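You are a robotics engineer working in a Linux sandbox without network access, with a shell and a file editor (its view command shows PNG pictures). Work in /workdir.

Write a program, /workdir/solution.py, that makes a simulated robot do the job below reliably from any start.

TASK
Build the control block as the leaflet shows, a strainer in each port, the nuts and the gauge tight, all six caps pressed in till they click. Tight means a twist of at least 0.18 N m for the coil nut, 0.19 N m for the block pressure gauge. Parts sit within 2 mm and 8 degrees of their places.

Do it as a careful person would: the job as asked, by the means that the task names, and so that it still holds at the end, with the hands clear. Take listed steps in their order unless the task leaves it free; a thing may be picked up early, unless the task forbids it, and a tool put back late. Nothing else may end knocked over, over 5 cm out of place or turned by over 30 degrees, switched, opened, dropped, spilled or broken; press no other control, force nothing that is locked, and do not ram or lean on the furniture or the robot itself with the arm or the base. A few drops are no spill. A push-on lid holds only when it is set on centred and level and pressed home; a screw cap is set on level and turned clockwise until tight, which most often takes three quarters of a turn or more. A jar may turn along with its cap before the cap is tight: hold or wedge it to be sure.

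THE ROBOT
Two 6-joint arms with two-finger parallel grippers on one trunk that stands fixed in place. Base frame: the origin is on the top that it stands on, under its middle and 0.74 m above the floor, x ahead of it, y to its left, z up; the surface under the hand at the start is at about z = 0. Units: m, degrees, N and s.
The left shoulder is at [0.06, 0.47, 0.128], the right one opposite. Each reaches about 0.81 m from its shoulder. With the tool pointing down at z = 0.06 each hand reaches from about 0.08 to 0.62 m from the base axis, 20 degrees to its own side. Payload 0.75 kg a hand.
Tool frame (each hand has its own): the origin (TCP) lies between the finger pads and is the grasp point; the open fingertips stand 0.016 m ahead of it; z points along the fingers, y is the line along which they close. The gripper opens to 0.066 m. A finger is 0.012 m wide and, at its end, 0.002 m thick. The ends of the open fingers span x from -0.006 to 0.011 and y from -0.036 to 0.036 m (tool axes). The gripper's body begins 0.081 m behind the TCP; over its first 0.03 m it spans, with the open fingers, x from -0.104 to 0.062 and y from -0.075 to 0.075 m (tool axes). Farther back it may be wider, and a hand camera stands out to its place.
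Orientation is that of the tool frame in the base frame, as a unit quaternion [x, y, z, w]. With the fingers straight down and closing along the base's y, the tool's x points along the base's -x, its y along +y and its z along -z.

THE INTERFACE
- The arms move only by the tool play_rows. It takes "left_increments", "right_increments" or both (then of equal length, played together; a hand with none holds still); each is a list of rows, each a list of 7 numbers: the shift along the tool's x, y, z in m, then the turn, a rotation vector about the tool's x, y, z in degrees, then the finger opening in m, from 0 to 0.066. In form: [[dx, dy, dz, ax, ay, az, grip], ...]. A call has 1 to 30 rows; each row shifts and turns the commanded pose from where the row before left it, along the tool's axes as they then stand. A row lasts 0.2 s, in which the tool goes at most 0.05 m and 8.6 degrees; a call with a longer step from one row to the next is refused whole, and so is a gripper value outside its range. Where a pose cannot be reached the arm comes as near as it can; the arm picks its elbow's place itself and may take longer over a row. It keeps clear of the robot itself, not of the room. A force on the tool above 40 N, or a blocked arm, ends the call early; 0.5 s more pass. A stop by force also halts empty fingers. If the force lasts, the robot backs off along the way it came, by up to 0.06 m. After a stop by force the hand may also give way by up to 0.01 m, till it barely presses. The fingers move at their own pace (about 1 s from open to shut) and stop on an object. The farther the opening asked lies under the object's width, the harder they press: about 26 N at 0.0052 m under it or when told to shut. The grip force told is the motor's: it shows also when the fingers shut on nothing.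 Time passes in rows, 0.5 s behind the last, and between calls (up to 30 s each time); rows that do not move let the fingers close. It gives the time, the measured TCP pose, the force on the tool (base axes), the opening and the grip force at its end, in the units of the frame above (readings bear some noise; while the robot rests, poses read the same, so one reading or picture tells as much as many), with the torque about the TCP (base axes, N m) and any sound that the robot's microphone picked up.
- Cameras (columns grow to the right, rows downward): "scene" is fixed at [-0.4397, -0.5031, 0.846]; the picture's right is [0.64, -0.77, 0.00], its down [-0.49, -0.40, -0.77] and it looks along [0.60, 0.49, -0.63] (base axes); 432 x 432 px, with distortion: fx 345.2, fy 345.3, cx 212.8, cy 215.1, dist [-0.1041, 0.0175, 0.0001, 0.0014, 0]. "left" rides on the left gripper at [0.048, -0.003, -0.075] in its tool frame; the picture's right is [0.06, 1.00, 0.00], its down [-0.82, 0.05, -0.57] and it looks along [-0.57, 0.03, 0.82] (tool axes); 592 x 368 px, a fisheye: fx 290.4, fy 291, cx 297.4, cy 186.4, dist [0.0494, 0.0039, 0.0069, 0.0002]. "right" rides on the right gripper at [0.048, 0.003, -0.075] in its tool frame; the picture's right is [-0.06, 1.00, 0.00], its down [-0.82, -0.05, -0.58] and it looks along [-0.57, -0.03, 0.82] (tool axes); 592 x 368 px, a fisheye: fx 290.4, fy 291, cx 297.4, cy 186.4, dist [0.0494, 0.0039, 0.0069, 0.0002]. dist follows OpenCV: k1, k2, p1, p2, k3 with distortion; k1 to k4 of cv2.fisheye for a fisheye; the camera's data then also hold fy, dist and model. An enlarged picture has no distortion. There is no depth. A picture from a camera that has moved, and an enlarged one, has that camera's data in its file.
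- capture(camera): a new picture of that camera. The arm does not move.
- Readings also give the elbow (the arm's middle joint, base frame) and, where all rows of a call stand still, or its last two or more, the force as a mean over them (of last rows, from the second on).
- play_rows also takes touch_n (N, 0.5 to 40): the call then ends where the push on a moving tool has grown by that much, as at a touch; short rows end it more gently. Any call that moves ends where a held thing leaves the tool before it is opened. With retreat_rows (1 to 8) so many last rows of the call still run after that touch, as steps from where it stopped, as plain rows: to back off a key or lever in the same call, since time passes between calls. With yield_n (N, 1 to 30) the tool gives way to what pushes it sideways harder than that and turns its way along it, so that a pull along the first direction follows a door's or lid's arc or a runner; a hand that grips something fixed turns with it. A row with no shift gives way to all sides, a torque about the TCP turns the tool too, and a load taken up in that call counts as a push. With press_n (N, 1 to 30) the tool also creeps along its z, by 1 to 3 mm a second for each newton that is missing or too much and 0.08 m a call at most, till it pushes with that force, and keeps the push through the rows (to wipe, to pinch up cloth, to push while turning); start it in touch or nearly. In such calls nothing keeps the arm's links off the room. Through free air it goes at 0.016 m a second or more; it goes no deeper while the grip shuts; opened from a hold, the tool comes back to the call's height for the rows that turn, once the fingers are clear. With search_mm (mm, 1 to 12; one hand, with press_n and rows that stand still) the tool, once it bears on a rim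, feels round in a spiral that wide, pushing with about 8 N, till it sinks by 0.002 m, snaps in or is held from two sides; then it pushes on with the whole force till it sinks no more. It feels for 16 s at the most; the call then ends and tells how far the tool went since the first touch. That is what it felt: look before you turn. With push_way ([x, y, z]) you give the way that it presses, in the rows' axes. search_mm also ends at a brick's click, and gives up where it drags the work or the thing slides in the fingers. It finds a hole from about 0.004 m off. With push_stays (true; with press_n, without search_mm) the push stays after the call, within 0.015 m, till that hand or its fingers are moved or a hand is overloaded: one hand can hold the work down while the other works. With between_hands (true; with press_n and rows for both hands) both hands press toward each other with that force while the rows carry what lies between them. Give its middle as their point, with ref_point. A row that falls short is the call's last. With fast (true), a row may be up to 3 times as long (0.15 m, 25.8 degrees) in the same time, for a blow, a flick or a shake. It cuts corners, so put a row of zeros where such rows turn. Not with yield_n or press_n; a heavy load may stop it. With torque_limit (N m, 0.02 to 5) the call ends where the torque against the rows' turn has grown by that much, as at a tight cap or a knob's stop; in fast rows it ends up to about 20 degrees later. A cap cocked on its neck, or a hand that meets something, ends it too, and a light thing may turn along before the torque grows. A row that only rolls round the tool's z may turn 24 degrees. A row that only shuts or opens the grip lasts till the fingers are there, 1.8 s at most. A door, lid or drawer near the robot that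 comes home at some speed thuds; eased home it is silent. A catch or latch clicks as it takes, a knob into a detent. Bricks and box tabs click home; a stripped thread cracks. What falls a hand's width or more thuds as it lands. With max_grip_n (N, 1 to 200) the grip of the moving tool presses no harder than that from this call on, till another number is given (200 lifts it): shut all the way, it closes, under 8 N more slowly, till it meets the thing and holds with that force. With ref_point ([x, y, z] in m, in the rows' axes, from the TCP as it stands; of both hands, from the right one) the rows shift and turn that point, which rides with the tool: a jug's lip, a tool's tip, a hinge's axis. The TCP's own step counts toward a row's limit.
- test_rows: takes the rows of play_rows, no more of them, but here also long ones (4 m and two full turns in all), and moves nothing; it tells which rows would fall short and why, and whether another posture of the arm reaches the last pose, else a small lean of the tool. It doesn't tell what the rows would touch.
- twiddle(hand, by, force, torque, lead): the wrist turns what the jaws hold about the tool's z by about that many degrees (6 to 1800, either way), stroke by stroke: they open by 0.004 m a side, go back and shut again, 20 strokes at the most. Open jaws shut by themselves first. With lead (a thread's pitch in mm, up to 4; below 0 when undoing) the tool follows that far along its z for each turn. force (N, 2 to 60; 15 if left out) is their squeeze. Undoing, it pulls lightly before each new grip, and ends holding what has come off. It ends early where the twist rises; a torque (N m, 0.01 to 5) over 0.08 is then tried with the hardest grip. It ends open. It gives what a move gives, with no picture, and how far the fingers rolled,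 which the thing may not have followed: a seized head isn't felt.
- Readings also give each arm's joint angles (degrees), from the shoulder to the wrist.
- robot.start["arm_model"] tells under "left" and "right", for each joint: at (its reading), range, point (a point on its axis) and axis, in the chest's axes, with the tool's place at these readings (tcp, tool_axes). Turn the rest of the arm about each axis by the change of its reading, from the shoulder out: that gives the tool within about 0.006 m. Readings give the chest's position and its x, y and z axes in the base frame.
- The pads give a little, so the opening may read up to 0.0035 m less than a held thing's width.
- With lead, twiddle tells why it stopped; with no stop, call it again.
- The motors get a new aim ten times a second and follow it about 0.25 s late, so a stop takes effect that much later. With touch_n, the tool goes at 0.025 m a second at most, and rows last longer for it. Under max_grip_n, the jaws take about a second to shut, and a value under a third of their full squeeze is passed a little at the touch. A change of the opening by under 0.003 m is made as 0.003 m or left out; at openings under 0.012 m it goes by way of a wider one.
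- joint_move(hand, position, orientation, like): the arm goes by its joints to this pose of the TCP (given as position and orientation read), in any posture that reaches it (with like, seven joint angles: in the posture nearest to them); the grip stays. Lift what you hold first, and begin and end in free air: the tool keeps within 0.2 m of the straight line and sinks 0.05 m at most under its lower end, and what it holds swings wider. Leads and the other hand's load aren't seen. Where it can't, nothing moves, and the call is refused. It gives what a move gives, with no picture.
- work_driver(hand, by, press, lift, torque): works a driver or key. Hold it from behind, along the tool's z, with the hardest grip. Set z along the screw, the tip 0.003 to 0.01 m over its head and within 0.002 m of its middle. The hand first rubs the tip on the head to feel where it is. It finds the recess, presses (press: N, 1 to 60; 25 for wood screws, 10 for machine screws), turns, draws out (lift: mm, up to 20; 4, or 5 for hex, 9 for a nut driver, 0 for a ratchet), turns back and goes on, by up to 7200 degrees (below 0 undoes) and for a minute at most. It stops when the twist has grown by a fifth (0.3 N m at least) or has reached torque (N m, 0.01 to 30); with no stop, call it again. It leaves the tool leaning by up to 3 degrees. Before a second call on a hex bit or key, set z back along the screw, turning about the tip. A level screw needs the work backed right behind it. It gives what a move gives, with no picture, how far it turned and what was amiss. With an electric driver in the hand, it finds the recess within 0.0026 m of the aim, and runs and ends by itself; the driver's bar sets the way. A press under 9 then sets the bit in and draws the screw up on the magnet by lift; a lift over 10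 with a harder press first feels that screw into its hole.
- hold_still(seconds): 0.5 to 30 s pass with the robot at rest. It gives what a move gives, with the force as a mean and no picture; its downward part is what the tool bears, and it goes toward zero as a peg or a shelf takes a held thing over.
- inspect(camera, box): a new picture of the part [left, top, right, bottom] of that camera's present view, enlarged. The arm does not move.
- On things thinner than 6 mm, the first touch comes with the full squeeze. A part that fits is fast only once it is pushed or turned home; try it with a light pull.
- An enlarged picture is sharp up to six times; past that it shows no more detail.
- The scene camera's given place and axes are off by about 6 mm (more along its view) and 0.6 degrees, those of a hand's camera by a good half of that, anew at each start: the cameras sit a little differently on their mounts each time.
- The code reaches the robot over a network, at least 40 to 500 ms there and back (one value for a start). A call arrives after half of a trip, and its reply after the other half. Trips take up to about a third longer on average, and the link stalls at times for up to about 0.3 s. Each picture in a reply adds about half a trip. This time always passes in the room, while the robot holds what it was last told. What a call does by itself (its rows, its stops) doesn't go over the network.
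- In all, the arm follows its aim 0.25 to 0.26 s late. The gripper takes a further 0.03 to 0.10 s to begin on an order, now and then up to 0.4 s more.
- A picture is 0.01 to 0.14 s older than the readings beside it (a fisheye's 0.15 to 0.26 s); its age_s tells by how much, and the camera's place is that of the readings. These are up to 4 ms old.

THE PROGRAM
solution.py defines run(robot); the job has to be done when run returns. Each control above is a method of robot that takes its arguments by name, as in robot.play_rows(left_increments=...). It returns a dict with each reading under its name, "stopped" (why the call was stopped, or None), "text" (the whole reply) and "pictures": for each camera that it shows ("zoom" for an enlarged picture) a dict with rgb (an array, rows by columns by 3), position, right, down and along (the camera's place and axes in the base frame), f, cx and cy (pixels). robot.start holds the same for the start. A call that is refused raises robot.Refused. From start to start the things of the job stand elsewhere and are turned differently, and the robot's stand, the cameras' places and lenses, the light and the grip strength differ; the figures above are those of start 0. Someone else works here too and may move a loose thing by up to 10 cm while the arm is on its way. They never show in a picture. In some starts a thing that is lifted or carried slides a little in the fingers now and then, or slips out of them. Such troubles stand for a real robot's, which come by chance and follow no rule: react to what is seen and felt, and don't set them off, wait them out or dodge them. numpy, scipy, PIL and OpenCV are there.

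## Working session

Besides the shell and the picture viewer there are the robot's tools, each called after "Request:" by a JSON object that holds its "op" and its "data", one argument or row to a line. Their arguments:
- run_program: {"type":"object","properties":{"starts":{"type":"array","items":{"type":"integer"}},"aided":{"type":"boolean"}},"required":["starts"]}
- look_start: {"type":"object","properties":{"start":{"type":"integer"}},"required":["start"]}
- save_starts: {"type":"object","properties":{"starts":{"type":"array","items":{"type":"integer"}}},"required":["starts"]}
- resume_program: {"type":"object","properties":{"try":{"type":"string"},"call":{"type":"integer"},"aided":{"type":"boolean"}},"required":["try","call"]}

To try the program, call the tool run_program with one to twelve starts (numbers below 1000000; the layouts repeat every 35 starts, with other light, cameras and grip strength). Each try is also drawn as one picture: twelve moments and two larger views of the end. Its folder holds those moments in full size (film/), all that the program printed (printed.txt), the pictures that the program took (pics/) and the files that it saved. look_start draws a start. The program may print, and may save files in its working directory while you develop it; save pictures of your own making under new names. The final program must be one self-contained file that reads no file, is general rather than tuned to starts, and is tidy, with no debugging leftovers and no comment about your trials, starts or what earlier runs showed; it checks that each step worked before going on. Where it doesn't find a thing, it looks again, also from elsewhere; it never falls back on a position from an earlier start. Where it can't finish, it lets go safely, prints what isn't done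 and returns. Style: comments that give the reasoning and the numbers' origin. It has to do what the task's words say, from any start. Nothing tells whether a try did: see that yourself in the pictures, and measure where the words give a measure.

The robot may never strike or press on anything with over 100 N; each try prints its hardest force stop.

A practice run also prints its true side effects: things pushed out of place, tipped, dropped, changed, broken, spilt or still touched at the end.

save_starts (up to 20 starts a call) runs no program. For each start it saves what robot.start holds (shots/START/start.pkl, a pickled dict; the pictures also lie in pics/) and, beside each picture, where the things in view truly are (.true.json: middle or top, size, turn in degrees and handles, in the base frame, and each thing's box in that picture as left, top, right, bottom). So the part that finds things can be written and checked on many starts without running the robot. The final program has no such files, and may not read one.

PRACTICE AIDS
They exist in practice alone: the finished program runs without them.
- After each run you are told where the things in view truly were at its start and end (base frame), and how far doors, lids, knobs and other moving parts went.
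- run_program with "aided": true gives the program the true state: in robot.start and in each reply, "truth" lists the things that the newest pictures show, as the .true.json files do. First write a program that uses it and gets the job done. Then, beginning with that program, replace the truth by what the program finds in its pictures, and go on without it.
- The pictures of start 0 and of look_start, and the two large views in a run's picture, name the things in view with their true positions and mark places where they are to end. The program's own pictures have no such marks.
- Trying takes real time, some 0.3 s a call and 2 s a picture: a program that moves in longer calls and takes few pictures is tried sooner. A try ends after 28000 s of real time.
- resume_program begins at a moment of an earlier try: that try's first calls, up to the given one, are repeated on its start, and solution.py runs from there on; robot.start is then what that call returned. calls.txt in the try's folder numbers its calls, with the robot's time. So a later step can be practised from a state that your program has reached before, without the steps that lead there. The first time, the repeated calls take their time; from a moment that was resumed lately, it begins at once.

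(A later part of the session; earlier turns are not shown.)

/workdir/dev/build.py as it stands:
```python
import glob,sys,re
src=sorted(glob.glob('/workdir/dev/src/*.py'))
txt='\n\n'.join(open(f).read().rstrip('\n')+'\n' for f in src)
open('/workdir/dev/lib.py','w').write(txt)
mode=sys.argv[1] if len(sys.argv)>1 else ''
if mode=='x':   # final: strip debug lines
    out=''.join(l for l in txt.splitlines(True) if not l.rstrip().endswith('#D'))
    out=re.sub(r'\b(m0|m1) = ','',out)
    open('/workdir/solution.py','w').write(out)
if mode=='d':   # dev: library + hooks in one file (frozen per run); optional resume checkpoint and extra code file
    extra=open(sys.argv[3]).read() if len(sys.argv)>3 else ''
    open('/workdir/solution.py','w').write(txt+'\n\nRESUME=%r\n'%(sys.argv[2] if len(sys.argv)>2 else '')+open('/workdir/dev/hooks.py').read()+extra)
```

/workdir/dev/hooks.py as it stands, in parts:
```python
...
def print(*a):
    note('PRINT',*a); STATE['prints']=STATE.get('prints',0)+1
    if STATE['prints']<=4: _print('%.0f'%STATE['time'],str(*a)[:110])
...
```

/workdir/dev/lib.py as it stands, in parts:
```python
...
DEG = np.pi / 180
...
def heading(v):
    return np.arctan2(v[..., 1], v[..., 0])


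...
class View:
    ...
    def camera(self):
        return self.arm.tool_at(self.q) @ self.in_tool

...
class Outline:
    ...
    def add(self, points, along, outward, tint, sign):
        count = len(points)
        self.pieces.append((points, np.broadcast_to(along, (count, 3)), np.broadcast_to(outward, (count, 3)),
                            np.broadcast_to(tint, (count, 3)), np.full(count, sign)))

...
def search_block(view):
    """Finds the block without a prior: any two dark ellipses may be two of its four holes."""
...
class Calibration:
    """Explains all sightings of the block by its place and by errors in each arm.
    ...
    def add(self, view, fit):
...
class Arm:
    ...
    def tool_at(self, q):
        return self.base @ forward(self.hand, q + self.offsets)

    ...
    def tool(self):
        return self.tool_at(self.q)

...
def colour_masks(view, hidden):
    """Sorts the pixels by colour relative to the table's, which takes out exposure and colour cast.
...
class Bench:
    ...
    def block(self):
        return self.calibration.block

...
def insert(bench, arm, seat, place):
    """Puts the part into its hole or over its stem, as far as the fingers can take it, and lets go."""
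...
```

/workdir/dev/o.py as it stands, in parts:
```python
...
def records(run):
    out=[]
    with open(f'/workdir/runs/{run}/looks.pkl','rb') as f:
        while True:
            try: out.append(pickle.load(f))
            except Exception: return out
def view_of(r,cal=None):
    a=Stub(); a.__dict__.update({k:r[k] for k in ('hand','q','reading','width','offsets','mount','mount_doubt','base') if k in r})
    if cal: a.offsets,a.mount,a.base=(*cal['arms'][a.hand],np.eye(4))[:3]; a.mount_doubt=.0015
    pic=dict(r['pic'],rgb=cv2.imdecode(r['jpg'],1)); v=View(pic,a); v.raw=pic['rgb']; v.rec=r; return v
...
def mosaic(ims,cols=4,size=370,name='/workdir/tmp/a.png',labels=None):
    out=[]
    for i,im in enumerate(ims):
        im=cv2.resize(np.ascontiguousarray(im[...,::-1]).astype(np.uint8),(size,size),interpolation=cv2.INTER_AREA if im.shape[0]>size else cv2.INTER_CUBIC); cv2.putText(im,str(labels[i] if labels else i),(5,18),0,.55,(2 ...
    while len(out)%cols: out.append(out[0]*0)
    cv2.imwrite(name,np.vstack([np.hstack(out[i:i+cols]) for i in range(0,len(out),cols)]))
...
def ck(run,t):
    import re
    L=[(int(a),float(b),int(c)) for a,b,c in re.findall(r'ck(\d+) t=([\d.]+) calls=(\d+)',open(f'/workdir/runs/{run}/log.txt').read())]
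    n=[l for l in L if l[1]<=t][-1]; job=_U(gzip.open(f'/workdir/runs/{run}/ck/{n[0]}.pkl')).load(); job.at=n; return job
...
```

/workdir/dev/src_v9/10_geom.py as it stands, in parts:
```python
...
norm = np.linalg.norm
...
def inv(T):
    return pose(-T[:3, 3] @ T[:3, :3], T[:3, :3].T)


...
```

```bash
cd /workdir && cp tmp/solution_v9.py solution.py; echo ==230; head -24 runs/039_start230/log.txt | cut -c1-140; for s in 212 221 227 233; do echo == $s; grep "PRINT\|DROP\|CRASH" runs/039_start$s/log.txt | cut -c1-100 | awk '{t=$1; $1=""; if ($0==p) {n++} else {if (p!="") print pt, p, (n>1?"x" n:""); p=$0; pt=t; n=1}} END{print pt,p,(n>1?"x" n:"")}'; done
```

```text
==230
     ck0 t=0.0 calls=0
   7 PRINT survey: the left hand does not see the block well enough
     ck1 t=7.1 calls=5
  10 PRINT survey: the left hand does not see the block well enough
     ck2 t=9.9 calls=9
  13 PRINT survey: the left hand does not see the block well enough
     ck3 t=12.7 calls=13
  15 PRINT survey: the left hand does not see the block well enough
     ck4 t=15.4 calls=17
  18 PRINT survey: the left hand does not see the block well enough
     ck5 t=18.2 calls=21
  21 PRINT survey: the left hand does not see the block well enough
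     ck6 t=21.0 calls=25
  86 PRINT survey: the left hand does not see the block well enough
     ck7 t=85.9 calls=67
 244 stand leaflet [610.9 -37.5 0.7] -8
 244 stand rack [357.4 -331.6 0.7] -0
     ck8 t=244.4 calls=148

 244 PICK strainer 2 right [431.0 -150.7 11.0] rest0 lean0 w14 e2
 275 confirm#63 134/0.89 [-0.6 0.3 0.6 -0.0 0.0 0.0] new
 281 grasp [0.4 0.1 0.2] 1 [0.3 0.1 -0.1] 1 w12.6/13.8
 284 exam#64 106/0.70 [-0.2 0.1 -1.0 0.1 0.1 -0.0] n0

== 212
446  DROP port cap [186.4 -232.6 108.1] 
446  PRINT port cap: dropped on purpose 
474  PRINT port cap: the fingers did not shut on the port cap as they should x9
651  PRINT port cap: the hand does not get to its place 
684  PRINT port cap: the fingers did not shut on the port cap as they should x2
1305  PRINT coil: stopped in row 7 (left hand): the held thing left the tool; the commanded pose is n 
== 221
359  DROP port cap [237.4 96.9 106.8] 
359  PRINT port cap: dropped on purpose 
856  DROP coil [365.8 154.6 201.5] 
856  PRINT coil: dropped on purpose 
876  PRINT coil: the coil is not as it was seen before 
980  DROP nut [321.0 352.3 108.7] 
980  PRINT nut: dropped on purpose 
1447  PRINT nut: the hand does not get to its place 
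1451  PRINT while backing off: stopped in row 5 (left hand): the held thing left the tool; the comman 
1456  PRINT nut: the nut cannot be made out in the hand 
1523  PRINT nut: stopped in row 7 (left hand): the held thing left the tool; the commanded pose is no 
1694  DROP terminal cap [104.0 -151.8 90.5] 
1694  PRINT terminal cap: dropped on purpose 
== 227
371  DROP port cap [177.9 -29.8 107.2] 
371  PRINT port cap: dropped on purpose 
441  PRINT port cap: the fingers did not shut on the port cap as they should x3
509  PRINT port cap: the port cap is not as it was seen before 
540  PRINT port cap: the fingers did not shut on the port cap as they should x10
1290  DROP coil [386.6 190.0 194.9] 
1290  PRINT coil: dropped on purpose 
1533  DROP nut [302.0 80.8 183.9] 
1533  PRINT nut: dropped on purpose 
1584  PRINT nut: no grip gets one to its place x7
2232  PRINT nut: one is nowhere to be seen 
2280  PRINT nut: no grip gets one to its place x8
2910  PRINT nut: one is nowhere to be seen 
2938  PRINT nut: no grip gets one to its place 
2943  PRINT not done: 1 of 3 nut(s) 
2943  PRINT not done: 3 of 3 terminal cap(s) 
== 233
234  DROP strainer [220.5 -51.7 126.6] 
234  PRINT strainer: dropped on purpose 
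265  PRINT strainer: the strainer is not as it was seen before 
596  DROP port cap [91.8 -126.8 110.5] 
596  PRINT port cap: dropped on purpose 
651  PRINT port cap: the fingers did not shut on the port cap as they should x3
717  PRINT port cap: the port cap is not as it was seen before 
732  PRINT port cap: the fingers did not shut on the port cap as they should x3
1276  DROP nut [411.5 256.3 128.4] 
1276  PRINT nut: dropped on purpose 
1304  PRINT nut: it is not seen in its place 
1581  PRINT nut: it spins without getting tight 
```

```bash
cd /workdir && cat dev/src/40_room.py
```

```text
# ---------------------------------------------------------------- keeping clear of things

class Solid:
    """A box, or a cylinder about its own z if it is round."""

    def __init__(self, T, low, high, round=False):
        low, high = np.array(low, float), np.array(high, float)
        self.half, self.round = (high - low) / 2, round
        self.middle = apply(T, (low + high) / 2)
        self.axes = T[:3, :3]
        ring = ([rz(a)[:2, 0] * 1.04 for a in np.arange(12) * 30 * DEG] if round
                else itertools.product((-1, 1), (-1, 1)))
        self.corners = self.middle + (np.array([(x, y, z) for x, y in ring for z in (-1, 1)]) * self.half) @ self.axes.T
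        self.low, self.high = self.corners.min(0), self.corners.max(0)
        self.corners[:, 2] = np.maximum(self.corners[:, 2], 0)  # what lies under the table hides nothing

    def distance(self, X):
        Y = np.abs((X - self.middle) @ self.axes)
        if self.round:
            d = [np.hypot(Y[..., 0], Y[..., 1]) - self.half[0], Y[..., 2] - self.half[2]]
        else:
            d = [Y[..., k] - self.half[k] for k in range(3)]
        return np.sqrt(sum(np.maximum(e, 0) ** 2 for e in d)) + np.minimum(np.maximum.reduce(d), 0)


def post(T, foot, radius, height):
    return Solid(T, np.array(foot) - (radius, radius, 0), np.array(foot) + (radius, radius, height), round=True)


def block_solids(T):
    solids = [Solid(T, (-0.055, -0.135, 0), (0.055, 0.135, BLOCK_TOP)),
              Solid(T, (-0.065, -0.160, 0), (0.065, 0.160, 0.012)),
              Solid(T, (0.046, -0.060, 0), (0.052, 0.126, 0.080))]
    solids += [post(T, (x, y, 0), 0.0075, 0.020) for x in (-0.054, 0.054) for y in (-0.149, 0.149)]
    solids += [post(T, stem, radius, height) for stem in STEMS for radius, height in ((0.0065, 0.071), (0.014, 0.007))]
    return solids


LEAFLET_FOOT, RACK_SIZE = (0.19, 0.42), (0.06, 0.19)


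def leaflet_solids(T):
    """The leaflet's board leans back by 30 degrees from the front edge of its foot; props stand behind it."""
    board = T @ pose((-LEAFLET_FOOT[0] / 2, 0, 0.002), ry(30 * DEG))
    return [Solid(board, (-0.002, -0.212, 0), (0.16, 0.212, 0.335))]


def rack_solids(T):
    return [Solid(T, (-0.031, -0.096, 0), (0.031, 0.096, 0.021))]


def robot_solids():
    """The camera pole and the two arm bases, 5 mm stouter than they are, as no picture has placed them."""
    here = np.eye(4)
    return [post(here, (0, 0, 0), 0.036, 1.0), post(here, (0, 0, 0), 0.055, 0.085)] + [
        post(here, (*shoulder(hand)[:2], 0), radius, height)
        for hand in SIDE for radius, height in ((0.113, 0.02), (0.075, 0.16))]


def finger_balls(width):
    """Balls (x, y, z, radius) in the tool frame that cover the fingers."""
    balls = []
    for z in (0.0145, 0.011, 0.006, 0.0, -0.007, -0.015, -0.024, -0.034, -0.046, -0.060, -0.074):
        half = np.interp(z, (-0.075, -0.045, 0.016), (0.022, 0.027, 0.0055))
        inner, outer = np.interp(z, (-0.055, 0.016), (0.007, 0)), np.interp(z, (-0.04, 0.016), (0.026, 0.003))
        radius = (outer - inner) / 2
        for x in np.linspace(radius - half, half - radius, 3):
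            balls += [(x, side * (width / 2 + inner + radius), z, radius * 1.1) for side in (-1, 1)]
    return np.array(balls)


# The fingers' rail, the bracket on the -x side, the camera on the +x side and the wrist.
BODY_BALLS = np.array(
    [(x, y, -0.093, 0.018) for x in (-0.012, 0.012) for y in np.linspace(-0.066, 0.066, 7)]
    + [(x, y, z, 0.02) for x, z in ((-0.098, -0.110), (-0.075, -0.112), (-0.100, -0.130), (-0.05, -0.125))
       for y in (-0.01, 0.01)]
    + [(0.05, 0, -0.08, 0.019), (0.045, 0, -0.105, 0.02)] + [(0, 0, z, 0.045) for z in (-0.13, -0.165, -0.2)])
WIDE_HAND = np.r_[finger_balls(OPEN), BODY_BALLS]


def clearance(arm, q, balls, solids):
    """For each row of joint angles, the least gap (up to 4 cm) of the forearm and the tool's balls to the solids."""
    elbow, wrist, tool = links(arm.hand, q + arm.offsets)
    X = np.concatenate([balls[:, :3] @ tool[:, :3, :3].swapaxes(1, 2) + tool[:, None, :3, 3],
                        np.linspace(wrist, elbow, 7, axis=1)], 1)
    X, radius = apply(arm.base, X), np.r_[balls[:, 3], [0.04] * 7]
    low, high = (X - radius[:, None]).min(1) - 0.04, (X + radius[:, None]).max(1) + 0.04
    gap = np.full(len(q), 0.04)
    for solid in solids:
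        near = ((low < solid.high) & (high > solid.low)).all(1)
        if near.any():
            gap[near] = np.minimum(gap[near], (solid.distance(X[near]) - radius).min(1))
    return gap


def level_slab(top):
    return Solid(np.eye(4), (-2, -2, -1), (2, 2, top))


def within_reach(arm, T):
    """T, with the fingers leaned away from the shoulder as little as makes it reachable."""
    across = unit(np.cross(T[:3, 3] - shoulder(arm.hand), EZ))
    for lean in np.arange(0, 60, 3) * DEG:
        leaned = pose(T[:3, 3], turn(across * lean) @ T[:3, :3])
        q = arm.joints_for(leaned)
        if q[2] > JOINT_LOW[2] + 8 * DEG and q[4] < JOINT_HIGH[4] - 2 * DEG:
            return leaned
    return T


LEVERS = np.array([0.6, 0.6, 0.45, 0.2, 0.25, 0.12])  # metres that a radian of each joint moves the hand at most


def plan_route(arm, goal, solids, balls):
    """Joint waypoints from here to the pose `goal`: the shortest free way through a set of way stations.

    The arm trails its aim by up to about 15 mm, so the margin is 18 mm once the ends are left.
    """
    ends = np.array([arm.q, arm.joints_for(goal)])
    if not arm.allows(ends[1]):
        raise Setback("a pose is out of reach")
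    snug = clearance(arm, ends, balls, solids) - 2 * MM

    def free(q):
        away = np.abs(q[:, None] - ends) @ LEVERS
        margin = np.minimum((snug + 0.1 * np.maximum(away - 0.03, 0)).min(1), 0.018)
        return clearance(arm, q, balls, solids) >= margin

    def passable(a, b):
        return free(np.linspace(a, b, 2 + int(np.abs(b - a) @ LEVERS / 0.012))).all()

    if passable(*ends):
        return [ends[1]]
    stations = [arm.joints_for(within_reach(arm, moved(T, EZ * height)))
                for T in (arm.tool, goal) for height in (0.025, 0.05, 0.08, 0.12, 0.17, 0.23)]
    for x, y, z in itertools.product((0.18, 0.27, 0.38), (0.12, 0.25, 0.4), (0.11, 0.19, 0.28)):
        q = arm.joints_for(within_reach(arm, pose((x, -y * SIDE[arm.hand], z), downward(0))))
        stations += [np.r_[q[:5], roll] for roll in (*ends[:, 5], 0)]
    stations = np.array(stations)
    stations = np.r_[ends, stations[arm.allows(stations) & free(stations)]]
    length, checked = norm((stations[:, None] - stations) * LEVERS, axis=2) + 0.02, set()
    for _ in range(400):  # legs are checked only when the shortest way wants them
        previous, route = dijkstra(length, indices=0, return_predecessors=True)[1], [1]
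        while route[0] > 0:
            route.insert(0, previous[route[0]])
        if route[0] < 0:
            break
        for leg in set(zip(route, route[1:])) - checked:
            checked.add(leg)
            if not passable(*stations[list(leg)]):
                length[leg] = length[leg[::-1]] = np.inf
        if np.isfinite(length[route[:-1], route[1:]]).all():
            return list(stations[route[1:]])
    raise Setback("no free way for the arm")
```

```bash
cd /workdir/dev && python3 - <<'EOF'
from o import *
R=records('039_start230')
for t in (7.2,10,21.1,86,245):
    job=ck('039_start230',t); b=job.bench
    print(t,np.round(b.block[:3,3]*1e3,1),round(heading(b.block[:,0])/DEG,1),[np.round(a.offsets/DEG,1) for a in b.arms], np.round(b.arms[0].tool[:3,3]*1e3))
print([(round(r['time']),r['hand'],r['by']) for r in R[:12]])
mosaic([view_of(r).raw for r in R[:8]],cols=4,size=330,labels=['%.0f'%r['time'] for r in R[:8]])
EOF
```

```text
7.2 [-9.24e+09 -7.19e+08  7.00e-01] -155.3 [array([-0.,  0.,  0.,  0.,  0.,  0.]), array([ 0.,  0.,  0.,  0., -0.,  0.])] [300.  84. 248.]
10 [3.87e+09 2.64e+08 7.00e-01] -153.3 [array([0., 0., 0., 0., 0., 0.]), array([0., 0., 0., 0., 0., 0.])] [301.  82. 248.]
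21.1 [-73301845.7 -12578676.9         0.7] -24.3 [array([0., 0., 0., 0., 0., 0.]), array([0., 0., 0., 0., 0., 0.])] [301.  83. 249.]
86 [534.3   3.4   0.7] 2.4 [array([ 0.,  0.,  0., -0., -0.,  0.]), array([ 0.,  0.,  0.,  0.,  0., -0.])] [527. 121. 360.]
245 [318.5 -31.4   0.7] -0.2 [array([-0.1,  0.5, -0.1, -0.2, -0.3,  2.3]), array([ 0.1, -0.2, -0.4, -0.8,  1.2,  2.8])] [298. 471. 301.]
[(7, 'left', 'find_block'), (10, 'left', 'find_block'), (13, 'left', 'find_block'), (15, 'left', 'find_block'), (18, 'left', 'find_block'), (21, 'left', 'find_block'), (24, 'left', 'find_block'), (26, 'left', 'calibrate'), (30, 'left', 'calibrate'), (34, 'left', 'calibrate'), (37, 'left', 'calibrate'), (41, 'left', 'calibrate')]
```

View /workdir/tmp/a.png

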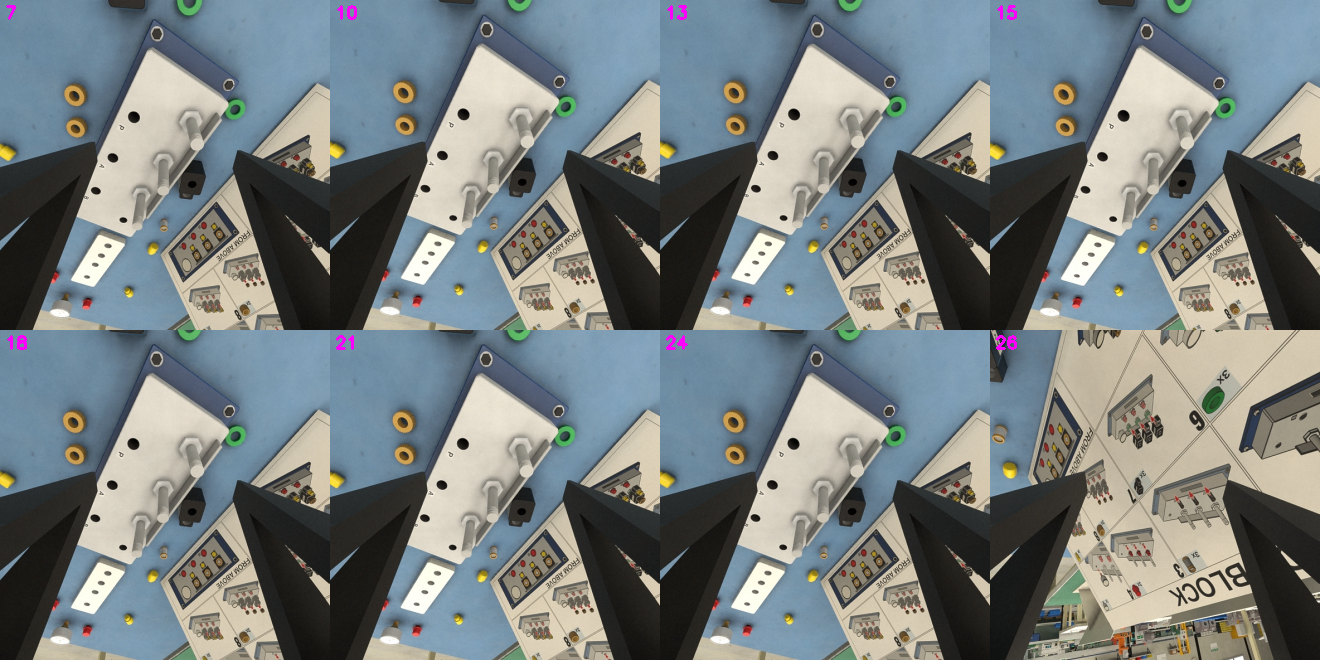

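```bash
cd /workdir && sed -n '/^class Fit/,$p' dev/src/20_vision.py
```

```text
class Fit:
    """Moves a model until its outline lies on the picture's edges.

    placing(x) is the model's pose in the camera's frame and `spread` the doubt in each number of
    x. The search across the outline narrows through `reaches` (px). `share` is the part of the
    outline that ends within a pixel of an edge, `information` the weight of the result.
    """

    def __init__(self, view, outline, placing, spread, reaches, slack=1.0):
        spread = np.asarray(spread, float)
        self.x, self.count, self.share, self.score = np.zeros(len(spread)), 0, 0.0, 0.0
        for reach in reaches:
            self.T = placing(self.x)
            X, uv, normal, tint, sign = visible_outline(view, outline, self.T)
            if len(X) < 8:
                return
            found, strength = edge_candidates(view, uv, normal, tint, sign, reach)
            J = np.array([((view.pixels(apply(placing(self.x + d), X)) - uv) * normal).sum(1) / 1e-5
                          for d in np.eye(len(spread)) * 1e-5]).T
            trust = strength / (strength + 8) * np.sqrt(strength / (strength.max(1, keepdims=True) + 1e-6))
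            step = np.zeros(len(spread))
            for sigma in np.geomspace(reach / 1.5, max(reach / 5, 0.45 * slack), 6):
                w = trust * np.exp(-0.5 * ((found - (J @ step)[:, None]) / sigma) ** 2)
                w /= (w.sum(1, keepdims=True) + 0.1) * 4 * sigma ** 2
                self.information = J.T @ (J * w.sum(1)[:, None])
                step = np.linalg.solve(self.information + np.diag(spread ** -2),
                                       J.T @ (w * found).sum(1) - self.x / spread ** 2)
            self.x = self.x + step
        self.T = placing(self.x)
        gap = np.where(strength > 3, np.abs(found - (J @ step)[:, None]), 99).min(1) / slack
        self.count, self.share = int((gap < 1).sum()), float((gap < 1).mean())
        self.score = float(np.exp(-gap ** 2).mean())


# ---------------------------------------------------------------- the block
# Measured in hand-camera pictures; origin under the body's middle, x from the ports to the rail.

BLOCK_TOP, STEM_TOP = 0.056, 0.127
PORTS = [np.array([-0.036, -0.0024 + 0.065 * k, BLOCK_TOP]) for k in (1, 0, -1)]
STEMS = [np.array([0.0252, 0.0302 + 0.065 * k, BLOCK_TOP]) for k in (1, 0, -1)]
GAUGE_HOLE = np.array([0.025, -0.102, BLOCK_TOP])
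HOLES = np.array(PORTS + [GAUGE_HOLE])


def block_outline(eye):
    edges, chamfer = Outline(), 1.1 * MM
    for port in PORTS:
        edges.circle(port, 0.0072, 24, BRIGHT, -1)
    edges.circle(GAUGE_HOLE, 0.00645, 24, BRIGHT, -1)
    for stem in STEMS:
        edges.circle((*stem[:2], STEM_TOP), 0.00645, 16, BRIGHT, 1)
        edges.flanks(eye, stem + EZ * 0.012, 0.0065, 0.039, 8)
    for axis, side in itertools.product((0, 1), (-1, 1)):
        out, along, count = side * np.eye(3)[axis], np.eye(3)[1 - axis], (50, 20)[axis]
        half, length = (0.055, 0.135)[axis], (0.129, 0.049)[axis]
        beyond = (eye @ out - half) / (eye[2] - BLOCK_TOP)
        middle = (out * (half - chamfer) + EZ * BLOCK_TOP if beyond < -1
                  else out * half + EZ * (BLOCK_TOP - chamfer if beyond < 0 else 0.012))
        edges.line(middle - along * length, middle + along * length, out, count, WARM, 1)
        half, length = (0.0649, 0.1598)[axis], (0.156, 0.061)[axis]
        middle = out * half + EZ * (0.012 if eye @ out < half else 0)
        edges.line(middle - along * length, middle + along * length, out, count, BRIGHT, -1)
    for x, y in itertools.product((-0.054, 0.054), (-0.149, 0.149)):
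        edges.circle((x, y, 0.012), 0.0075, 12, BRIGHT, 1)
    if eye[0] < 0.036:
        edges.line((0.0461, -0.059, BLOCK_TOP), (0.0461, 0.1247, BLOCK_TOP), -EX, 30, BRIGHT, -1)
    columns = edges.arrays()
    X = columns[0] + unit(eye - columns[0]) * 0.003
    hidden = (behind_box(eye, X, (-0.0535, -0.1335, 0), (0.0535, 0.1335, BLOCK_TOP - 0.0002))
              | behind_box(eye, X, (0.0464, -0.06, 0), (0.05, 0.126, 0.079)))
    for stem in STEMS:
        hidden |= behind_cylinder(eye, X, stem, 0.0062, 0, STEM_TOP - 0.0003)
        hidden |= behind_cylinder(eye, X, stem, 0.015, 0, BLOCK_TOP + 0.007)
    return [column[~hidden] for column in columns]


def fit_block(view, guess, shift, tilt, reaches):
    """Fits the block, starting from its pose `guess` in the camera's frame."""
    pivot = pose((0, 0, 0.15))
    rest = inv(pivot) @ guess
    fit = Fit(view, block_outline, lambda x: pivot @ nudge(x) @ rest, [shift] * 3 + [tilt] * 3, reaches)
    fit.pivot = pivot
    return fit


def search_block(view):
    """Finds the block without a prior: any two dark ellipses may be two of its four holes."""
    bright = view.rgb.mean(2).astype(np.uint8)
    dark = bright < 0.45 * cv2.morphologyEx(bright, cv2.MORPH_CLOSE, np.ones((61, 61), np.uint8))
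    holes = []
    for contour in cv2.findContours(dark.astype(np.uint8), cv2.RETR_LIST, cv2.CHAIN_APPROX_NONE)[0]:
        if len(contour) >= 16:
            uv, (short, long), _ = cv2.fitEllipse(contour)
            place, depth = view.on_level(uv, BLOCK_TOP)
            if (short > 4 and abs(cv2.contourArea(contour) / (np.pi * short * long / 4) - 1) < 0.06
                    and 0.008 < np.sqrt(short * long) * depth / view.f < 0.02):
                holes.append(place)
    guesses = []
    for (a, b), (m, n) in itertools.product(itertools.combinations(holes, 2), itertools.permutations(HOLES, 2)):
        yaw = wrap(heading(b - a) - heading(n - m))
        if abs(norm(a - b) / norm(m - n) - 1) < 0.12 and abs(yaw) < 40 * DEG:  # the ports face the robot
            T = pose((a + b) / 2 - rz(yaw) @ (m + n) / 2, rz(yaw))
            gaps = norm(apply(T, HOLES)[:, None] - holes, axis=2).min(1)
            guesses.append((np.minimum(gaps, 0.02).sum(), T))
    best = None
    for _, T in sorted(guesses, key=lambda guess: guess[0])[:12]:
        fit = fit_block(view, inv(view.camera) @ T, 0.02, 0.06, (14, 10, 6, 3, 2))
        if best is None or fit.count > best.count:
            best = fit
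        if best.share > 0.8 and best.count > 120:
            break
    return best if best is not None and best.share > 0.65 and best.count > 100 else None


class Calibration:
    """Explains all sightings of the block by its place and by errors in each arm.

    The task tells that a hand lies some millimetres and 2 to 6 degrees from its reading, and that
    a camera is a little off its mount. An offset in each joint, of the camera and of the arm's
    base account for that to about 0.2 mm; ARM_SPREAD is how large these are expected to be.
    """
    ARM_SPREAD = np.r_[np.array([1, 1, 1.5, 3, 3, 3]) * DEG, [3.5 * MM] * 3, [0.35 * DEG] * 3,
                       [5 * MM, 5 * MM, 2.5 * MM], [0.45 * DEG] * 2]
    NOISE = np.diag(np.r_[[0.15 * MM] * 3, [0.04 * DEG] * 3] ** 2)
    FOOT = 0.7 * MM  # the origin of the block's outline lies that far over the table

    def __init__(self, arms):
        self.arms, self.sightings, self.block = arms, [], None
        self.x = np.zeros(3 + len(self.ARM_SPREAD) * len(arms))

    def add(self, view, fit):
        doubt = np.linalg.inv(fit.information + np.eye(6)) + self.NOISE
        self.sightings.append((view.arm, view.q, view.told @ fit.pivot,
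                               inv(fit.T) @ fit.pivot, np.linalg.cholesky(np.linalg.inv(doubt)).T))
        if self.block is None:
            block = view.camera @ fit.T
            self.x[:3] = *block[:2, 3], heading(block[:, 0])
        errors = norm(self.solve()[-6 * len(self.sightings):].reshape(-1, 6), axis=1)
        if errors.max() > 12:  # far beyond the noise: that outline was fitted wrongly
            del self.sightings[errors.argmax()]
            self.solve()

    def solve(self):
        for _ in range(4):
            misfit = self.misfit(self.x)
            J = np.array([self.misfit(self.x + d) - misfit for d in np.eye(len(self.x)) * 1e-6]).T / 1e-6
            step = np.linalg.lstsq(J, -misfit, rcond=None)[0]
            self.x = self.x + step
            if np.abs(step).max() < 0.003:
                break
        return self.misfit(self.x)

    def misfit(self, x):
        """Hands the errors x to the arms and returns how badly they fit the priors and sightings."""
        self.block, errors = pose((*x[:2], self.FOOT), rz(x[2])), x[3:].reshape(len(self.arms), -1)
        for arm, error in zip(self.arms, errors):
            arm.offsets, arm.mount = error[:6], pivoted(arm.lens[:3, 3], nudge(error[6:12]))
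            arm.base = pivoted(shoulder(arm.hand) * (1, 1, 0), nudge(np.r_[error[12:], 0]))
        rows = [(errors / self.ARM_SPREAD).ravel()]
        for arm, q, told, seen, weight in self.sightings:
            D = inv(self.block @ seen) @ arm.tool_at(q) @ arm.mount @ told
            rows.append(weight @ np.r_[D[:3, 3], cv2.Rodrigues(D[:3, :3])[0].ravel()])
        return np.concatenate(rows)
```

```bash
cd /workdir && grep -n "def rotvec" -A 8 dev/src/10_geom.py; grep -n "Rodrigues" dev/src/*.py | cut -c1-160; cd dev && python3 - <<'EOF'
from o import *
job=ck('039_start230',7.2); b=job.bench; c=b.calibration
print(len(c.sightings), c.x[:3])
R=records('039_start230')
job=ck('039_start230',0); b=job.bench; c=b.calibration
v=view_of(R[0]); v.arm=b.arms[0]
fit=search_block(v); print(fit.count,fit.share,(v.camera@fit.T)[:3,3])
orig=Calibration.misfit
def solve(self):
    for _ in range(4):
        misfit = self.misfit(self.x)
        J = np.array([self.misfit(self.x + d) - misfit for d in np.eye(len(self.x)) * 1e-6]).T / 1e-6
        step = np.linalg.lstsq(J, -misfit, rcond=None)[0]
        self.misfit(self.x)
        arm,q,told,seen,w=self.sightings[0]
        D = inv(self.block @ seen) @ arm.tool_at(q) @ arm.mount @ told
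        print('rot residual %.2e'%norm(Rotation.from_matrix(D[:3,:3]).as_rotvec()),'cv %.2e'%norm(cv2.Rodrigues(D[:3,:3])[0]),'min sv %.2e'%np.linalg.svd(J)[1].min(),'step %.2e'%np.abs(step).max())
        self.x = self.x + step
        if np.abs(step).max() < 0.003: break
    return self.misfit(self.x)
Calibration.solve=solve
c.add(v,fit); print(c.x[:3],len(c.sightings))
EOF
```

```text
49:def rotvec(R):
50-    return Rotation.from_matrix(R[:3, :3]).as_rotvec()
51-
52-
53-def pose(p=(0, 0, 0), R=np.eye(3)):
54-    T = np.zeros(np.broadcast_shapes(np.shape(p)[:-1], R.shape[:-2]) + (4, 4))
55-    T[..., :3, :3], T[..., :3, 3], T[..., 3, 3] = R, p, 1
56-    return T
57-
dev/src/10_geom.py:46:    return cv2.Rodrigues(np.array(rotvec, float))[0]
dev/src/20_vision.py:309:            rows.append(weight @ np.r_[D[:3, 3], cv2.Rodrigues(D[:3, :3])[0].ravel()])
0 [-9.24e+06 -7.19e+05 -1.10e+08]
299 0.9676375404530745 [ 0.33 -0.03 -0.  ]
rot residual 7.22e-03 cv 7.22e-03 min sv 1.32e+01 step 5.97e-03
rot residual 9.07e-06 cv 0.00e+00 min sv 1.39e-09 step 5.76e+07
rot residual 2.12e+00 cv 2.12e+00 min sv 2.69e-03 step 4.86e+06
rot residual 1.33e-02 cv 1.33e-02 min sv 5.19e-04 step 3.01e+05Traceback (most recent call last):
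  File "<stdin>", line 22, in <module>
  File "/workdir/dev/lib.py", line 446, in add
    self.solve()
    ~~~~~~~~~~^^
  File "<stdin>", line 15, in solve
IndexError: list index out of range
```

```bash
cd /workdir && python3 - <<'EOF'
import sys
sys.path.insert(0,'dev'); from ed import sub
sub('20','''            rows.append(weight @ np.r_[D[:3, 3], cv2.Rodrigues(D[:3, :3])[0].ravel()])''',
'''            rows.append(weight @ np.r_[D[:3, 3], (D - D.T)[(2, 0, 1), (1, 2, 0)] / 2])  # a small turn's vector''')
sub('20','''        self.arms, self.sightings, self.block = arms, [], None
        self.x = np.zeros(3 + len(self.ARM_SPREAD) * len(arms))

    def add(self, view, fit):
        doubt = np.linalg.inv(fit.information + np.eye(6)) + self.NOISE
        self.sightings.append((view.arm, view.q, view.told @ fit.pivot,
                               inv(fit.T) @ fit.pivot, np.linalg.cholesky(np.linalg.inv(doubt)).T))
        if self.block is None:
            block = view.camera @ fit.T
            self.x[:3] = *block[:2, 3], heading(block[:, 0])
''','''        self.arms, self.sightings = arms, []
        self.x = np.zeros(3 + len(self.ARM_SPREAD) * len(arms))
        self.misfit(self.x)

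    def add(self, view, fit):
        if not self.sightings:
            block = view.camera @ fit.T
            self.x[:3] = *block[:2, 3], heading(block[:, 0])
        doubt = np.linalg.inv(fit.information + np.eye(6)) + self.NOISE
        self.sightings.append((view.arm, view.q, view.told @ fit.pivot,
                               inv(fit.T) @ fit.pivot, np.linalg.cholesky(np.linalg.inv(doubt)).T))
''')
sub('20','''        """Hands the errors x to the arms and returns how badly they fit the priors and sightings."""''',
'''        """Takes the block's place and the arms' errors from x; returns how badly they fit priors and sightings."""''')
sub('60','''        """Finds the block and views it from many sides with each hand; returns the views."""
        for arm in self.arms:
''','''        """Finds the block and views it from many sides with each hand; returns the views."""
        self.calibration = Calibration(self.arms)  # a second attempt builds on nothing from the first
        for arm in self.arms:
''')
EOF
python3 dev/build.py; cd dev; python3 - <<'EOF'
from o import *
R=records('039_start230')
job=ck('039_start230',0); b=job.bench; c=b.calibration=Calibration(b.arms)
v=view_of(R[0]); v.arm=b.arms[0]
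fit=search_block(v); c.add(v,fit); print(c.x[:3],len(c.sightings))
# the whole calibration of another try, recomputed from its sightings
job=ck('039_start203',400); c=job.bench.calibration; x0=c.x.copy(); c.x[3:]=0; c.solve(); print(np.abs(c.x-x0).max())
EOF
cd ..; for x in 212:440:720 227:365:740 233:590:800; do IFS=: read s a b <<< $x; echo == $s; awk -v a=$a -v b=$b '$1+0>a && $1+0<b' runs/039_start$s/log.txt | grep "PICK\|confirm\|grasp\|TO \|perched" | cut -c1-100 | head -24; done
```

```text
[ 0.33 -0.03  0.04] 1
9.174324050401778e-06
== 212
 441 TO seat [284.4 131.2] lean20
 451 PICK port cap 0 right [300.6 -309.2 12.0] rest3 lean40 w14 e19
 460 confirm#60 94/0.78 [-0.8 -0.0 0.1 0.0 -0.0 0.0] new
 474 grasp [0.3 0.3 0.4] 1 [0.5 0.8 1.2] 4 w24.4/14.0
 478 PICK port cap 0 right [299.8 -309.2 12.0] rest3 lean40 w14 e20
 480 confirm#61 95/0.79 [2.7 0.2 0.3 -0.0 0.0 -0.0] new
 488 grasp [0.8 0.5 0.8] 1 [0.5 0.5 0.2] 1 w24.4/14.0
 491 PICK port cap 0 right [302.5 -308.9 12.0] rest3 lean40 w14 e20
 495 confirm#62 96/0.80 [0.5 -0.2 0.2 0.0 -0.0 -0.0] new
 504 grasp [0.0 0.1 0.4] 1 [0.0 -0.2 0.0] 2 w24.4/14.0
 508 PICK port cap 0 right [303.0 -309.2 12.0] rest3 lean30 w14 e20
 511 confirm#63 74/0.76 [0.3 0.2 0.0 -0.0 0.0 -0.0] new
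 521 grasp [0.3 0.3 0.1] 2 [-0.0 -0.3 0.1] 1 w24.4/14.0
 525 PICK port cap 0 right [303.2 -308.9 12.0] rest3 lean40 w14 e20
 534 confirm#64 125/0.91 [0.0 0.7 0.6 -0.0 0.0 0.0] new
 543 grasp [0.4 -0.2 0.4] 2 [0.0 -0.1 -0.1] 1 w24.4/14.0
 548 PICK port cap 0 right [303.8 -308.3 12.0] rest3 lean45 w14 e22
 556 confirm#65 95/0.78 [-0.1 0.1 -0.0 0.0 -0.0 -0.0] new
 563 grasp [-0.2 -0.2 0.3] 1 [-0.1 -0.1 -0.0] 1 w24.4/14.0
 567 PICK port cap 0 right [303.7 -308.1 12.0] rest3 lean40 w14 e21
 571 confirm#66 93/0.78 [-0.1 -0.4 -0.0 0.0 0.0 0.0] new
 584 grasp [0.1 -0.9 0.5] 1 [-0.9 -0.4 -1.1] 4 w19.0/14.0
 588 PICK port cap 0 right [303.6 -308.6 12.0] rest3 lean30 w14 e22
 598 confirm#67 84/0.87 [0.2 -0.9 -0.1 -0.0 -0.0 0.0] new
== 227
 367 TO seat [286.2 130.7] lean0
 376 PICK port cap 1 left [438.4 102.9 12.0] rest0 lean0 w20 e1
 389 confirm#56 116/0.89 [-0.1 0.3 -1.3 0.0 -0.0 0.0] new
 395 grasp [-0.3 0.2 -0.8] 1 [0.1 -0.0 -0.1] 1 w18.3/20.0
 397 TO seat [285.5 65.7] lean0
 422 PICK port cap 0 right [121.6 -154.3 12.0] rest3 lean40 w14 e19
 433 confirm#60 106/0.89 [0.1 0.6 0.1 0.0 -0.0 -0.0] new
 441 grasp [-0.3 0.4 0.6] 2 [-0.5 0.1 0.3] 1 w24.4/14.0
 445 PICK port cap 0 right [121.7 -153.6 12.0] rest3 lean45 w14 e20
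 448 confirm#61 105/0.87 [-1.4 0.3 0.4 -0.0 0.0 -0.0] new
 456 grasp [-0.9 0.3 0.1] 1 [0.4 -0.2 -0.9] 2 w18.6/14.0
 459 PICK port cap 0 left [120.2 -153.4 12.0] rest3 lean40 w14 e19
 471 confirm#62 76/0.66 [-0.3 -0.7 -0.3 0.0 -0.0 0.0] new
 484 grasp [-0.7 -0.1 -1.6] 2 [-0.4 -0.2 0.7] 4 w0.0/14.0
 488 PICK port cap 0 left [119.9 -154.1 12.0] rest3 lean45 w14 e20
 491 confirm#63 3/0.03 [-3.3 0.2 0.2 -0.0 -0.0 -0.0] 
 512 PICK port cap 0 left [171.8 -156.0 12.0] rest3 lean45 w14 e20
 528 confirm#68 136/0.96 [-0.5 -0.9 0.3 0.0 0.0 0.0] new
 540 grasp [0.2 -0.7 1.8] 2 [-0.5 -0.8 1.2] 3 w24.4/14.0
 544 PICK port cap 0 left [171.4 -157.3 12.0] rest3 lean45 w14 e20
 548 confirm#69 139/0.98 [1.6 0.5 0.2 0.0 -0.0 0.0] new
 558 grasp [-0.1 -0.4 0.9] 3 [-0.7 -0.1 0.5] 1 w24.4/14.0
 562 PICK port cap 0 right [173.0 -157.0 12.0] rest3 lean30 w14 e20
 578 confirm#70 87/0.90 [2.0 0.8 0.6 -0.0 -0.0 -0.0] new
== 233
 591 TO seat [288.1 35.5] lean0
 600 PICK port cap 2 right [221.1 -359.3 12.0] rest0 lean0 w20 e1
 606 confirm#107 109/0.84 [0.7 0.5 -0.0 -0.0 -0.0 -0.0] new
 612 grasp [0.1 -0.3 -0.1] 1 [0.0 0.4 -0.2] 1 w18.3/20.0
 614 TO seat [288.4 -94.5] lean0
 632 PICK port cap 0 right [69.7 -84.8 12.0] rest3 lean40 w14 e18
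 641 confirm#111 112/0.93 [-1.2 1.0 -0.2 0.0 0.0 0.0] new
 651 grasp [-0.9 0.3 0.6] 1 [-0.1 0.1 0.6] 3 w24.3/14.0
 654 PICK port cap 0 right [68.6 -83.9 12.0] rest3 lean40 w14 e19
 667 confirm#112 112/0.93 [0.0 1.8 0.0 -0.0 -0.0 0.0] new
 676 grasp [0.7 0.6 0.2] 2 [-0.1 -0.3 -1.1] 2 w19.2/14.0
 679 PICK port cap 0 left [68.6 -82.0 12.0] rest3 lean40 w14 e19
 695 confirm#113 115/0.83 [2.1 -2.2 -0.4 0.0 0.0 0.0] new
 701 grasp [-0.6 -0.3 0.4] 1 [-0.4 -0.2 -0.3] 1 w0.0/14.0
 704 PICK port cap 0 right [71.2 -84.2 12.0] rest3 lean45 w14 e19
 717 PICK port cap 0 right [52.8 -84.8 12.0] rest3 lean30 w14 e20
 725 confirm#115 86/0.89 [0.1 -0.8 -0.4 0.0 -0.0 0.0] new
 732 grasp [-0.2 -0.2 -0.0] 2 [-0.0 0.0 0.1] 1 w24.3/14.0
 735 PICK port cap 0 right [52.9 -85.5 12.0] rest3 lean40 w14 e20
 742 confirm#116 122/0.90 [-2.7 0.2 0.0 -0.0 0.0 0.0] new
 748 grasp [-0.1 0.0 0.8] 1 [-0.5 0.4 0.8] 1 w24.3/14.0
 751 PICK port cap 0 left [50.2 -85.3 12.0] rest3 lean40 w14 e21
 764 confirm#117 108/0.89 [0.1 0.5 -1.1 0.0 -0.0 0.0] new
 769 grasp [0.3 -0.2 -0.1] 1 [0.1 -0.2 0.4] 1 w12.6/14.0
```

```bash
cd /workdir && python3 - <<'EOF'
import sys
sys.path.insert(0,'dev'); from ed import sub
sub('25','[(18.5, 0, 70), (3.5, 120, 180)]','[(18.5, 0, 70), (9.25, 80, 180)]')
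EOF
python3 dev/build.py
for x in 200:845:1240 227:1525:1620 221:1400:1580; do IFS=: read s a b <<< $x; echo == $s; awk -v a=$a -v b=$b '$1+0>a && $1+0<b' runs/039_start$s/log.txt | grep -v " hold \| stroke \|  ck\| aim\|lower" | cut -c1-130 | head -42; done
```

```text
== 200
 847 down [-0.2 0.1 -1.4] -1.4
 851 seat#93 142/0.67 [0.0 0.1 -0.8 -0.0 -0.0 -0.4]
 851 FINISH coil
 851 PICK nut 1 left [381.0 469.2 7.0] rest0 lean0 w26 e1
 856 confirm#94 120/0.88 [1.1 -0.7 0.1 -0.0 -0.0 -0.0] new
 862 grasp [0.1 0.2 0.3] 1 [-0.0 -0.1 -0.3] 1 w25.5/26.4
 864 exam#95 79/0.58 [-0.2 0.3 0.2 -0.3 -0.6 -0.0] n0
 864 TO seat [348.3 104.0] lean1
 872 exam#96 85/0.62 [2.5 -0.8 -0.7 -0.1 1.2 -0.0] n0
 877 peck [0.3 -0.2 1.7] [0.4 -0.2 -3.6]
 878 down [0.4 -0.3 5.4] 0.4
 881 seat#97 84/0.61 [0.4 -0.3 6.1 0.0 0.0 -0.0]
 881 PRINT nut: it is not seen in its place
 886 seat#98 11/0.08 [1.1 -0.7 1.9 -0.0 -0.0 0.0]
 889 seat#99 13/0.09 [0.1 0.7 -2.9 -0.0 -0.0 0.0]
 892 seat#100 86/0.63 [-0.3 -0.1 6.2 -0.0 0.0 -0.0]
 892 FINISH nut
1025 nip [-0.1, 0.18, 0.18, 0.3, 0.32] [-1.3 -0.9 -2.7] 
1031 seat#101 96/0.70 [-0.5 0.2 1.4 -0.0 -0.0 -0.0]
1033 seat#102 156/0.68 [0.1 0.1 -1.2 -0.0 -0.0 -0.5]
1033 PICK nut 2 left [147.3 184.7 7.0] rest0 lean0 w26 e1
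1036 confirm#103 121/0.88 [0.2 -0.1 0.6 -0.0 -0.0 -0.0] new
1042 grasp [-0.2 0.2 0.3] 1 [0.1 0.2 0.0] 1 w25.5/26.4
1045 exam#104 82/0.60 [-0.0 1.2 -0.9 -0.2 -0.1 -0.0] n0
1045 TO seat [348.8 39.0] lean0
1048 !! heard: thud
1049 !! heard: thud
1049 DROP nut [232.9 128.7 151.7]
1049 PRINT nut: dropped on purpose
1050 !! heard: thud, thud
1234 stand leaflet [583.2 90.4 0.7] 1
1234 stand rack [357.9 -218.6 0.7] 0
1234 PRINT nut: one is nowhere to be seen
== 227
1526 exam#129 82/0.60 [0.6 -0.0 -1.8 0.2 -0.1 0.0] n0
1526 TO seat [346.4 32.6] lean0
1533 DROP nut [302.0 80.8 183.9]
1533 PRINT nut: dropped on purpose
1537 seat#130 10/0.07 [0.8 -0.7 2.3 0.0 -0.0 0.0]
1540 seat#131 13/0.09 [-0.2 0.7 -3.0 0.0 -0.0 0.0]
1559 study nut [309.9 56.5 66.5]
1581 perched [311.8 44.6 69.8] 0.70 [310.5 51.4 69.9] 0.62
1584 PRINT nut: no grip gets one to its place
1587 seat#140 9/0.07 [0.8 -0.7 2.5 0.0 -0.0 0.0]
1590 seat#141 11/0.08 [0.0 0.5 -3.3 0.0 -0.0 0.0]
== 221
1411 peck [0.2 -0.3 5.9] [-0.8 -0.5 4.2] [-1.7 -1.0 3.3]
1417 peck [-0.4 0.2 4.0] [-0.4 0.1 4.0] [-0.3 0.0 3.9]
1423 peck [-0.2 1.4 -0.2] [-0.1 1.4 -0.2] [-0.1 1.5 -0.3]
1437 peck [1.1 -2.0 6.1] [1.1 -2.1 6.0] [1.0 -1.9 5.9]
1447 PRINT nut: the hand does not get to its place
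1450 !! stopped in row 5 (left): the held thing left the tool
1451 PRINT while backing off: stopped in row 5 (left hand): the held thing left the tool; the commanded pose is now the measured o
1451 TO rest0 [190.0 160.0] lean11
1456 exam#125 11/0.08 [0.2 -0.6 1.5 0.3 -0.7 -0.1] n3
1456 PRINT nut: the nut cannot be made out in the hand
1474 study nut [370.8 104.7 89.1]
1502 perched [345.7 95.7 128.7] 0.86 [344.6 96.6 132.5] 0.84
1502 PICK nut 1 left [344.6 96.6 132.5] rest-1 lean1 w26 e1
1507 confirm#134 116/0.85 [0.6 -0.2 -0.1 -0.5 -0.4 -0.0] 
1520 grasp [0.4 -0.3 0.1] 4 [0.7 0.2 0.6] 2 w25.9/26.4
1523 !! stopped in row 7 (left): the held thing left the tool
1523 PRINT nut: stopped in row 7 (left hand): the held thing left the tool; the commanded pose is now the measured one
1527 seat#135 94/0.69 [-0.5 0.1 6.2 0.0 -0.0 -0.0]
1528 seat#136 94/0.69 [-0.2 0.3 6.0 0.0 0.0 -0.0]
1528 FINISH nut
```

```bash
cd /workdir && awk '$1+0>1330 && $1+0<1412' runs/039_start221/log.txt | grep -v " hold \| stroke \|  ck\| aim" | cut -c1-130 | head -20; awk '$1+0>1295 && $1+0<1320' runs/039_start233/log.txt | grep "seat#"; cd dev; python3 - <<'EOF'
from o import *
ims=[];lab=[]
R=records('039_start200')
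for i in (97,100):
    v=view_of(R[i]); m=colour_masks(v,v.fingers); ims+= [v.raw, np.dstack([m['brass']*255,m['yellow']*255,m['red']*255])]; lab+=['200 #%d'%i,'brass=R yellow=G']
R=records('039_start227')
for r in [r for r in R if 1545<r['time']<1584][-4:]:
    ims.append(view_of(r).raw); lab.append('227 t%.0f'%r['time'])
mosaic(ims,cols=4,size=380,labels=lab)
EOF
```

```text
1337 exam#124 95/0.69 [1.8 0.5 -0.5 -0.1 0.2 0.0] n0
1339 lower [-0.2 -0.1 0.1] 1 0.2°
1342 peck [0.1 -0.5 -0.0] [0.1 -0.5 0.0] [0.2 -0.5 0.0]
1344 lower [-0.1 0.0 0.6] 1 0.3°
1346 peck [-0.1 -0.2 0.0] [-0.1 -0.2 0.0] [0.0 -0.3 0.0]
1350 lower [-0.4 0.1 -0.7] 2 0.3°
1352 peck [-1.1 -0.6 0.3] [-1.1 -0.6 0.3] [-1.1 -0.6 0.2]
1354 lower [-0.4 0.0 -0.5] 1 0.4°
1357 peck [0.8 -0.5 1.3] [1.0 -0.6 0.8] [1.1 -0.5 0.8]
1364 lower [-0.1 -0.1 -2.0] 4 0.3°
1367 peck [-0.6 -1.5 1.2] [-0.6 -1.5 1.2] [-0.6 -1.4 1.2]
1368 lower [-0.4 -0.4 0.1] 1 0.4°
1371 peck [0.2 0.5 1.5] [0.3 0.5 1.5] [0.5 0.4 1.4]
1375 lower [-0.0 0.1 -1.5] 2 0.4°
1377 peck [0.3 -1.2 2.6] [0.5 -1.5 1.4] [0.5 -1.5 1.4]
1381 lower [-0.0 -0.1 -1.4] 2 0.2°
1384 peck [-0.7 0.2 1.8] [-0.7 0.3 1.8] [-0.7 0.3 1.8]
1394 lower [-2.2 -0.9 -3.4] 6 0.5°
1397 peck [2.6 1.1 5.4] [2.8 1.0 5.5] [3.0 1.0 5.2]
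1408 lower [-0.0 0.3 -3.5] 6 0.4°
1304 seat#166 92/0.67 [0.5 0.3 0.9 -0.0 0.0 -0.0]
1308 seat#167 95/0.69 [-0.2 0.6 1.3 -0.0 0.0 -0.0]
```

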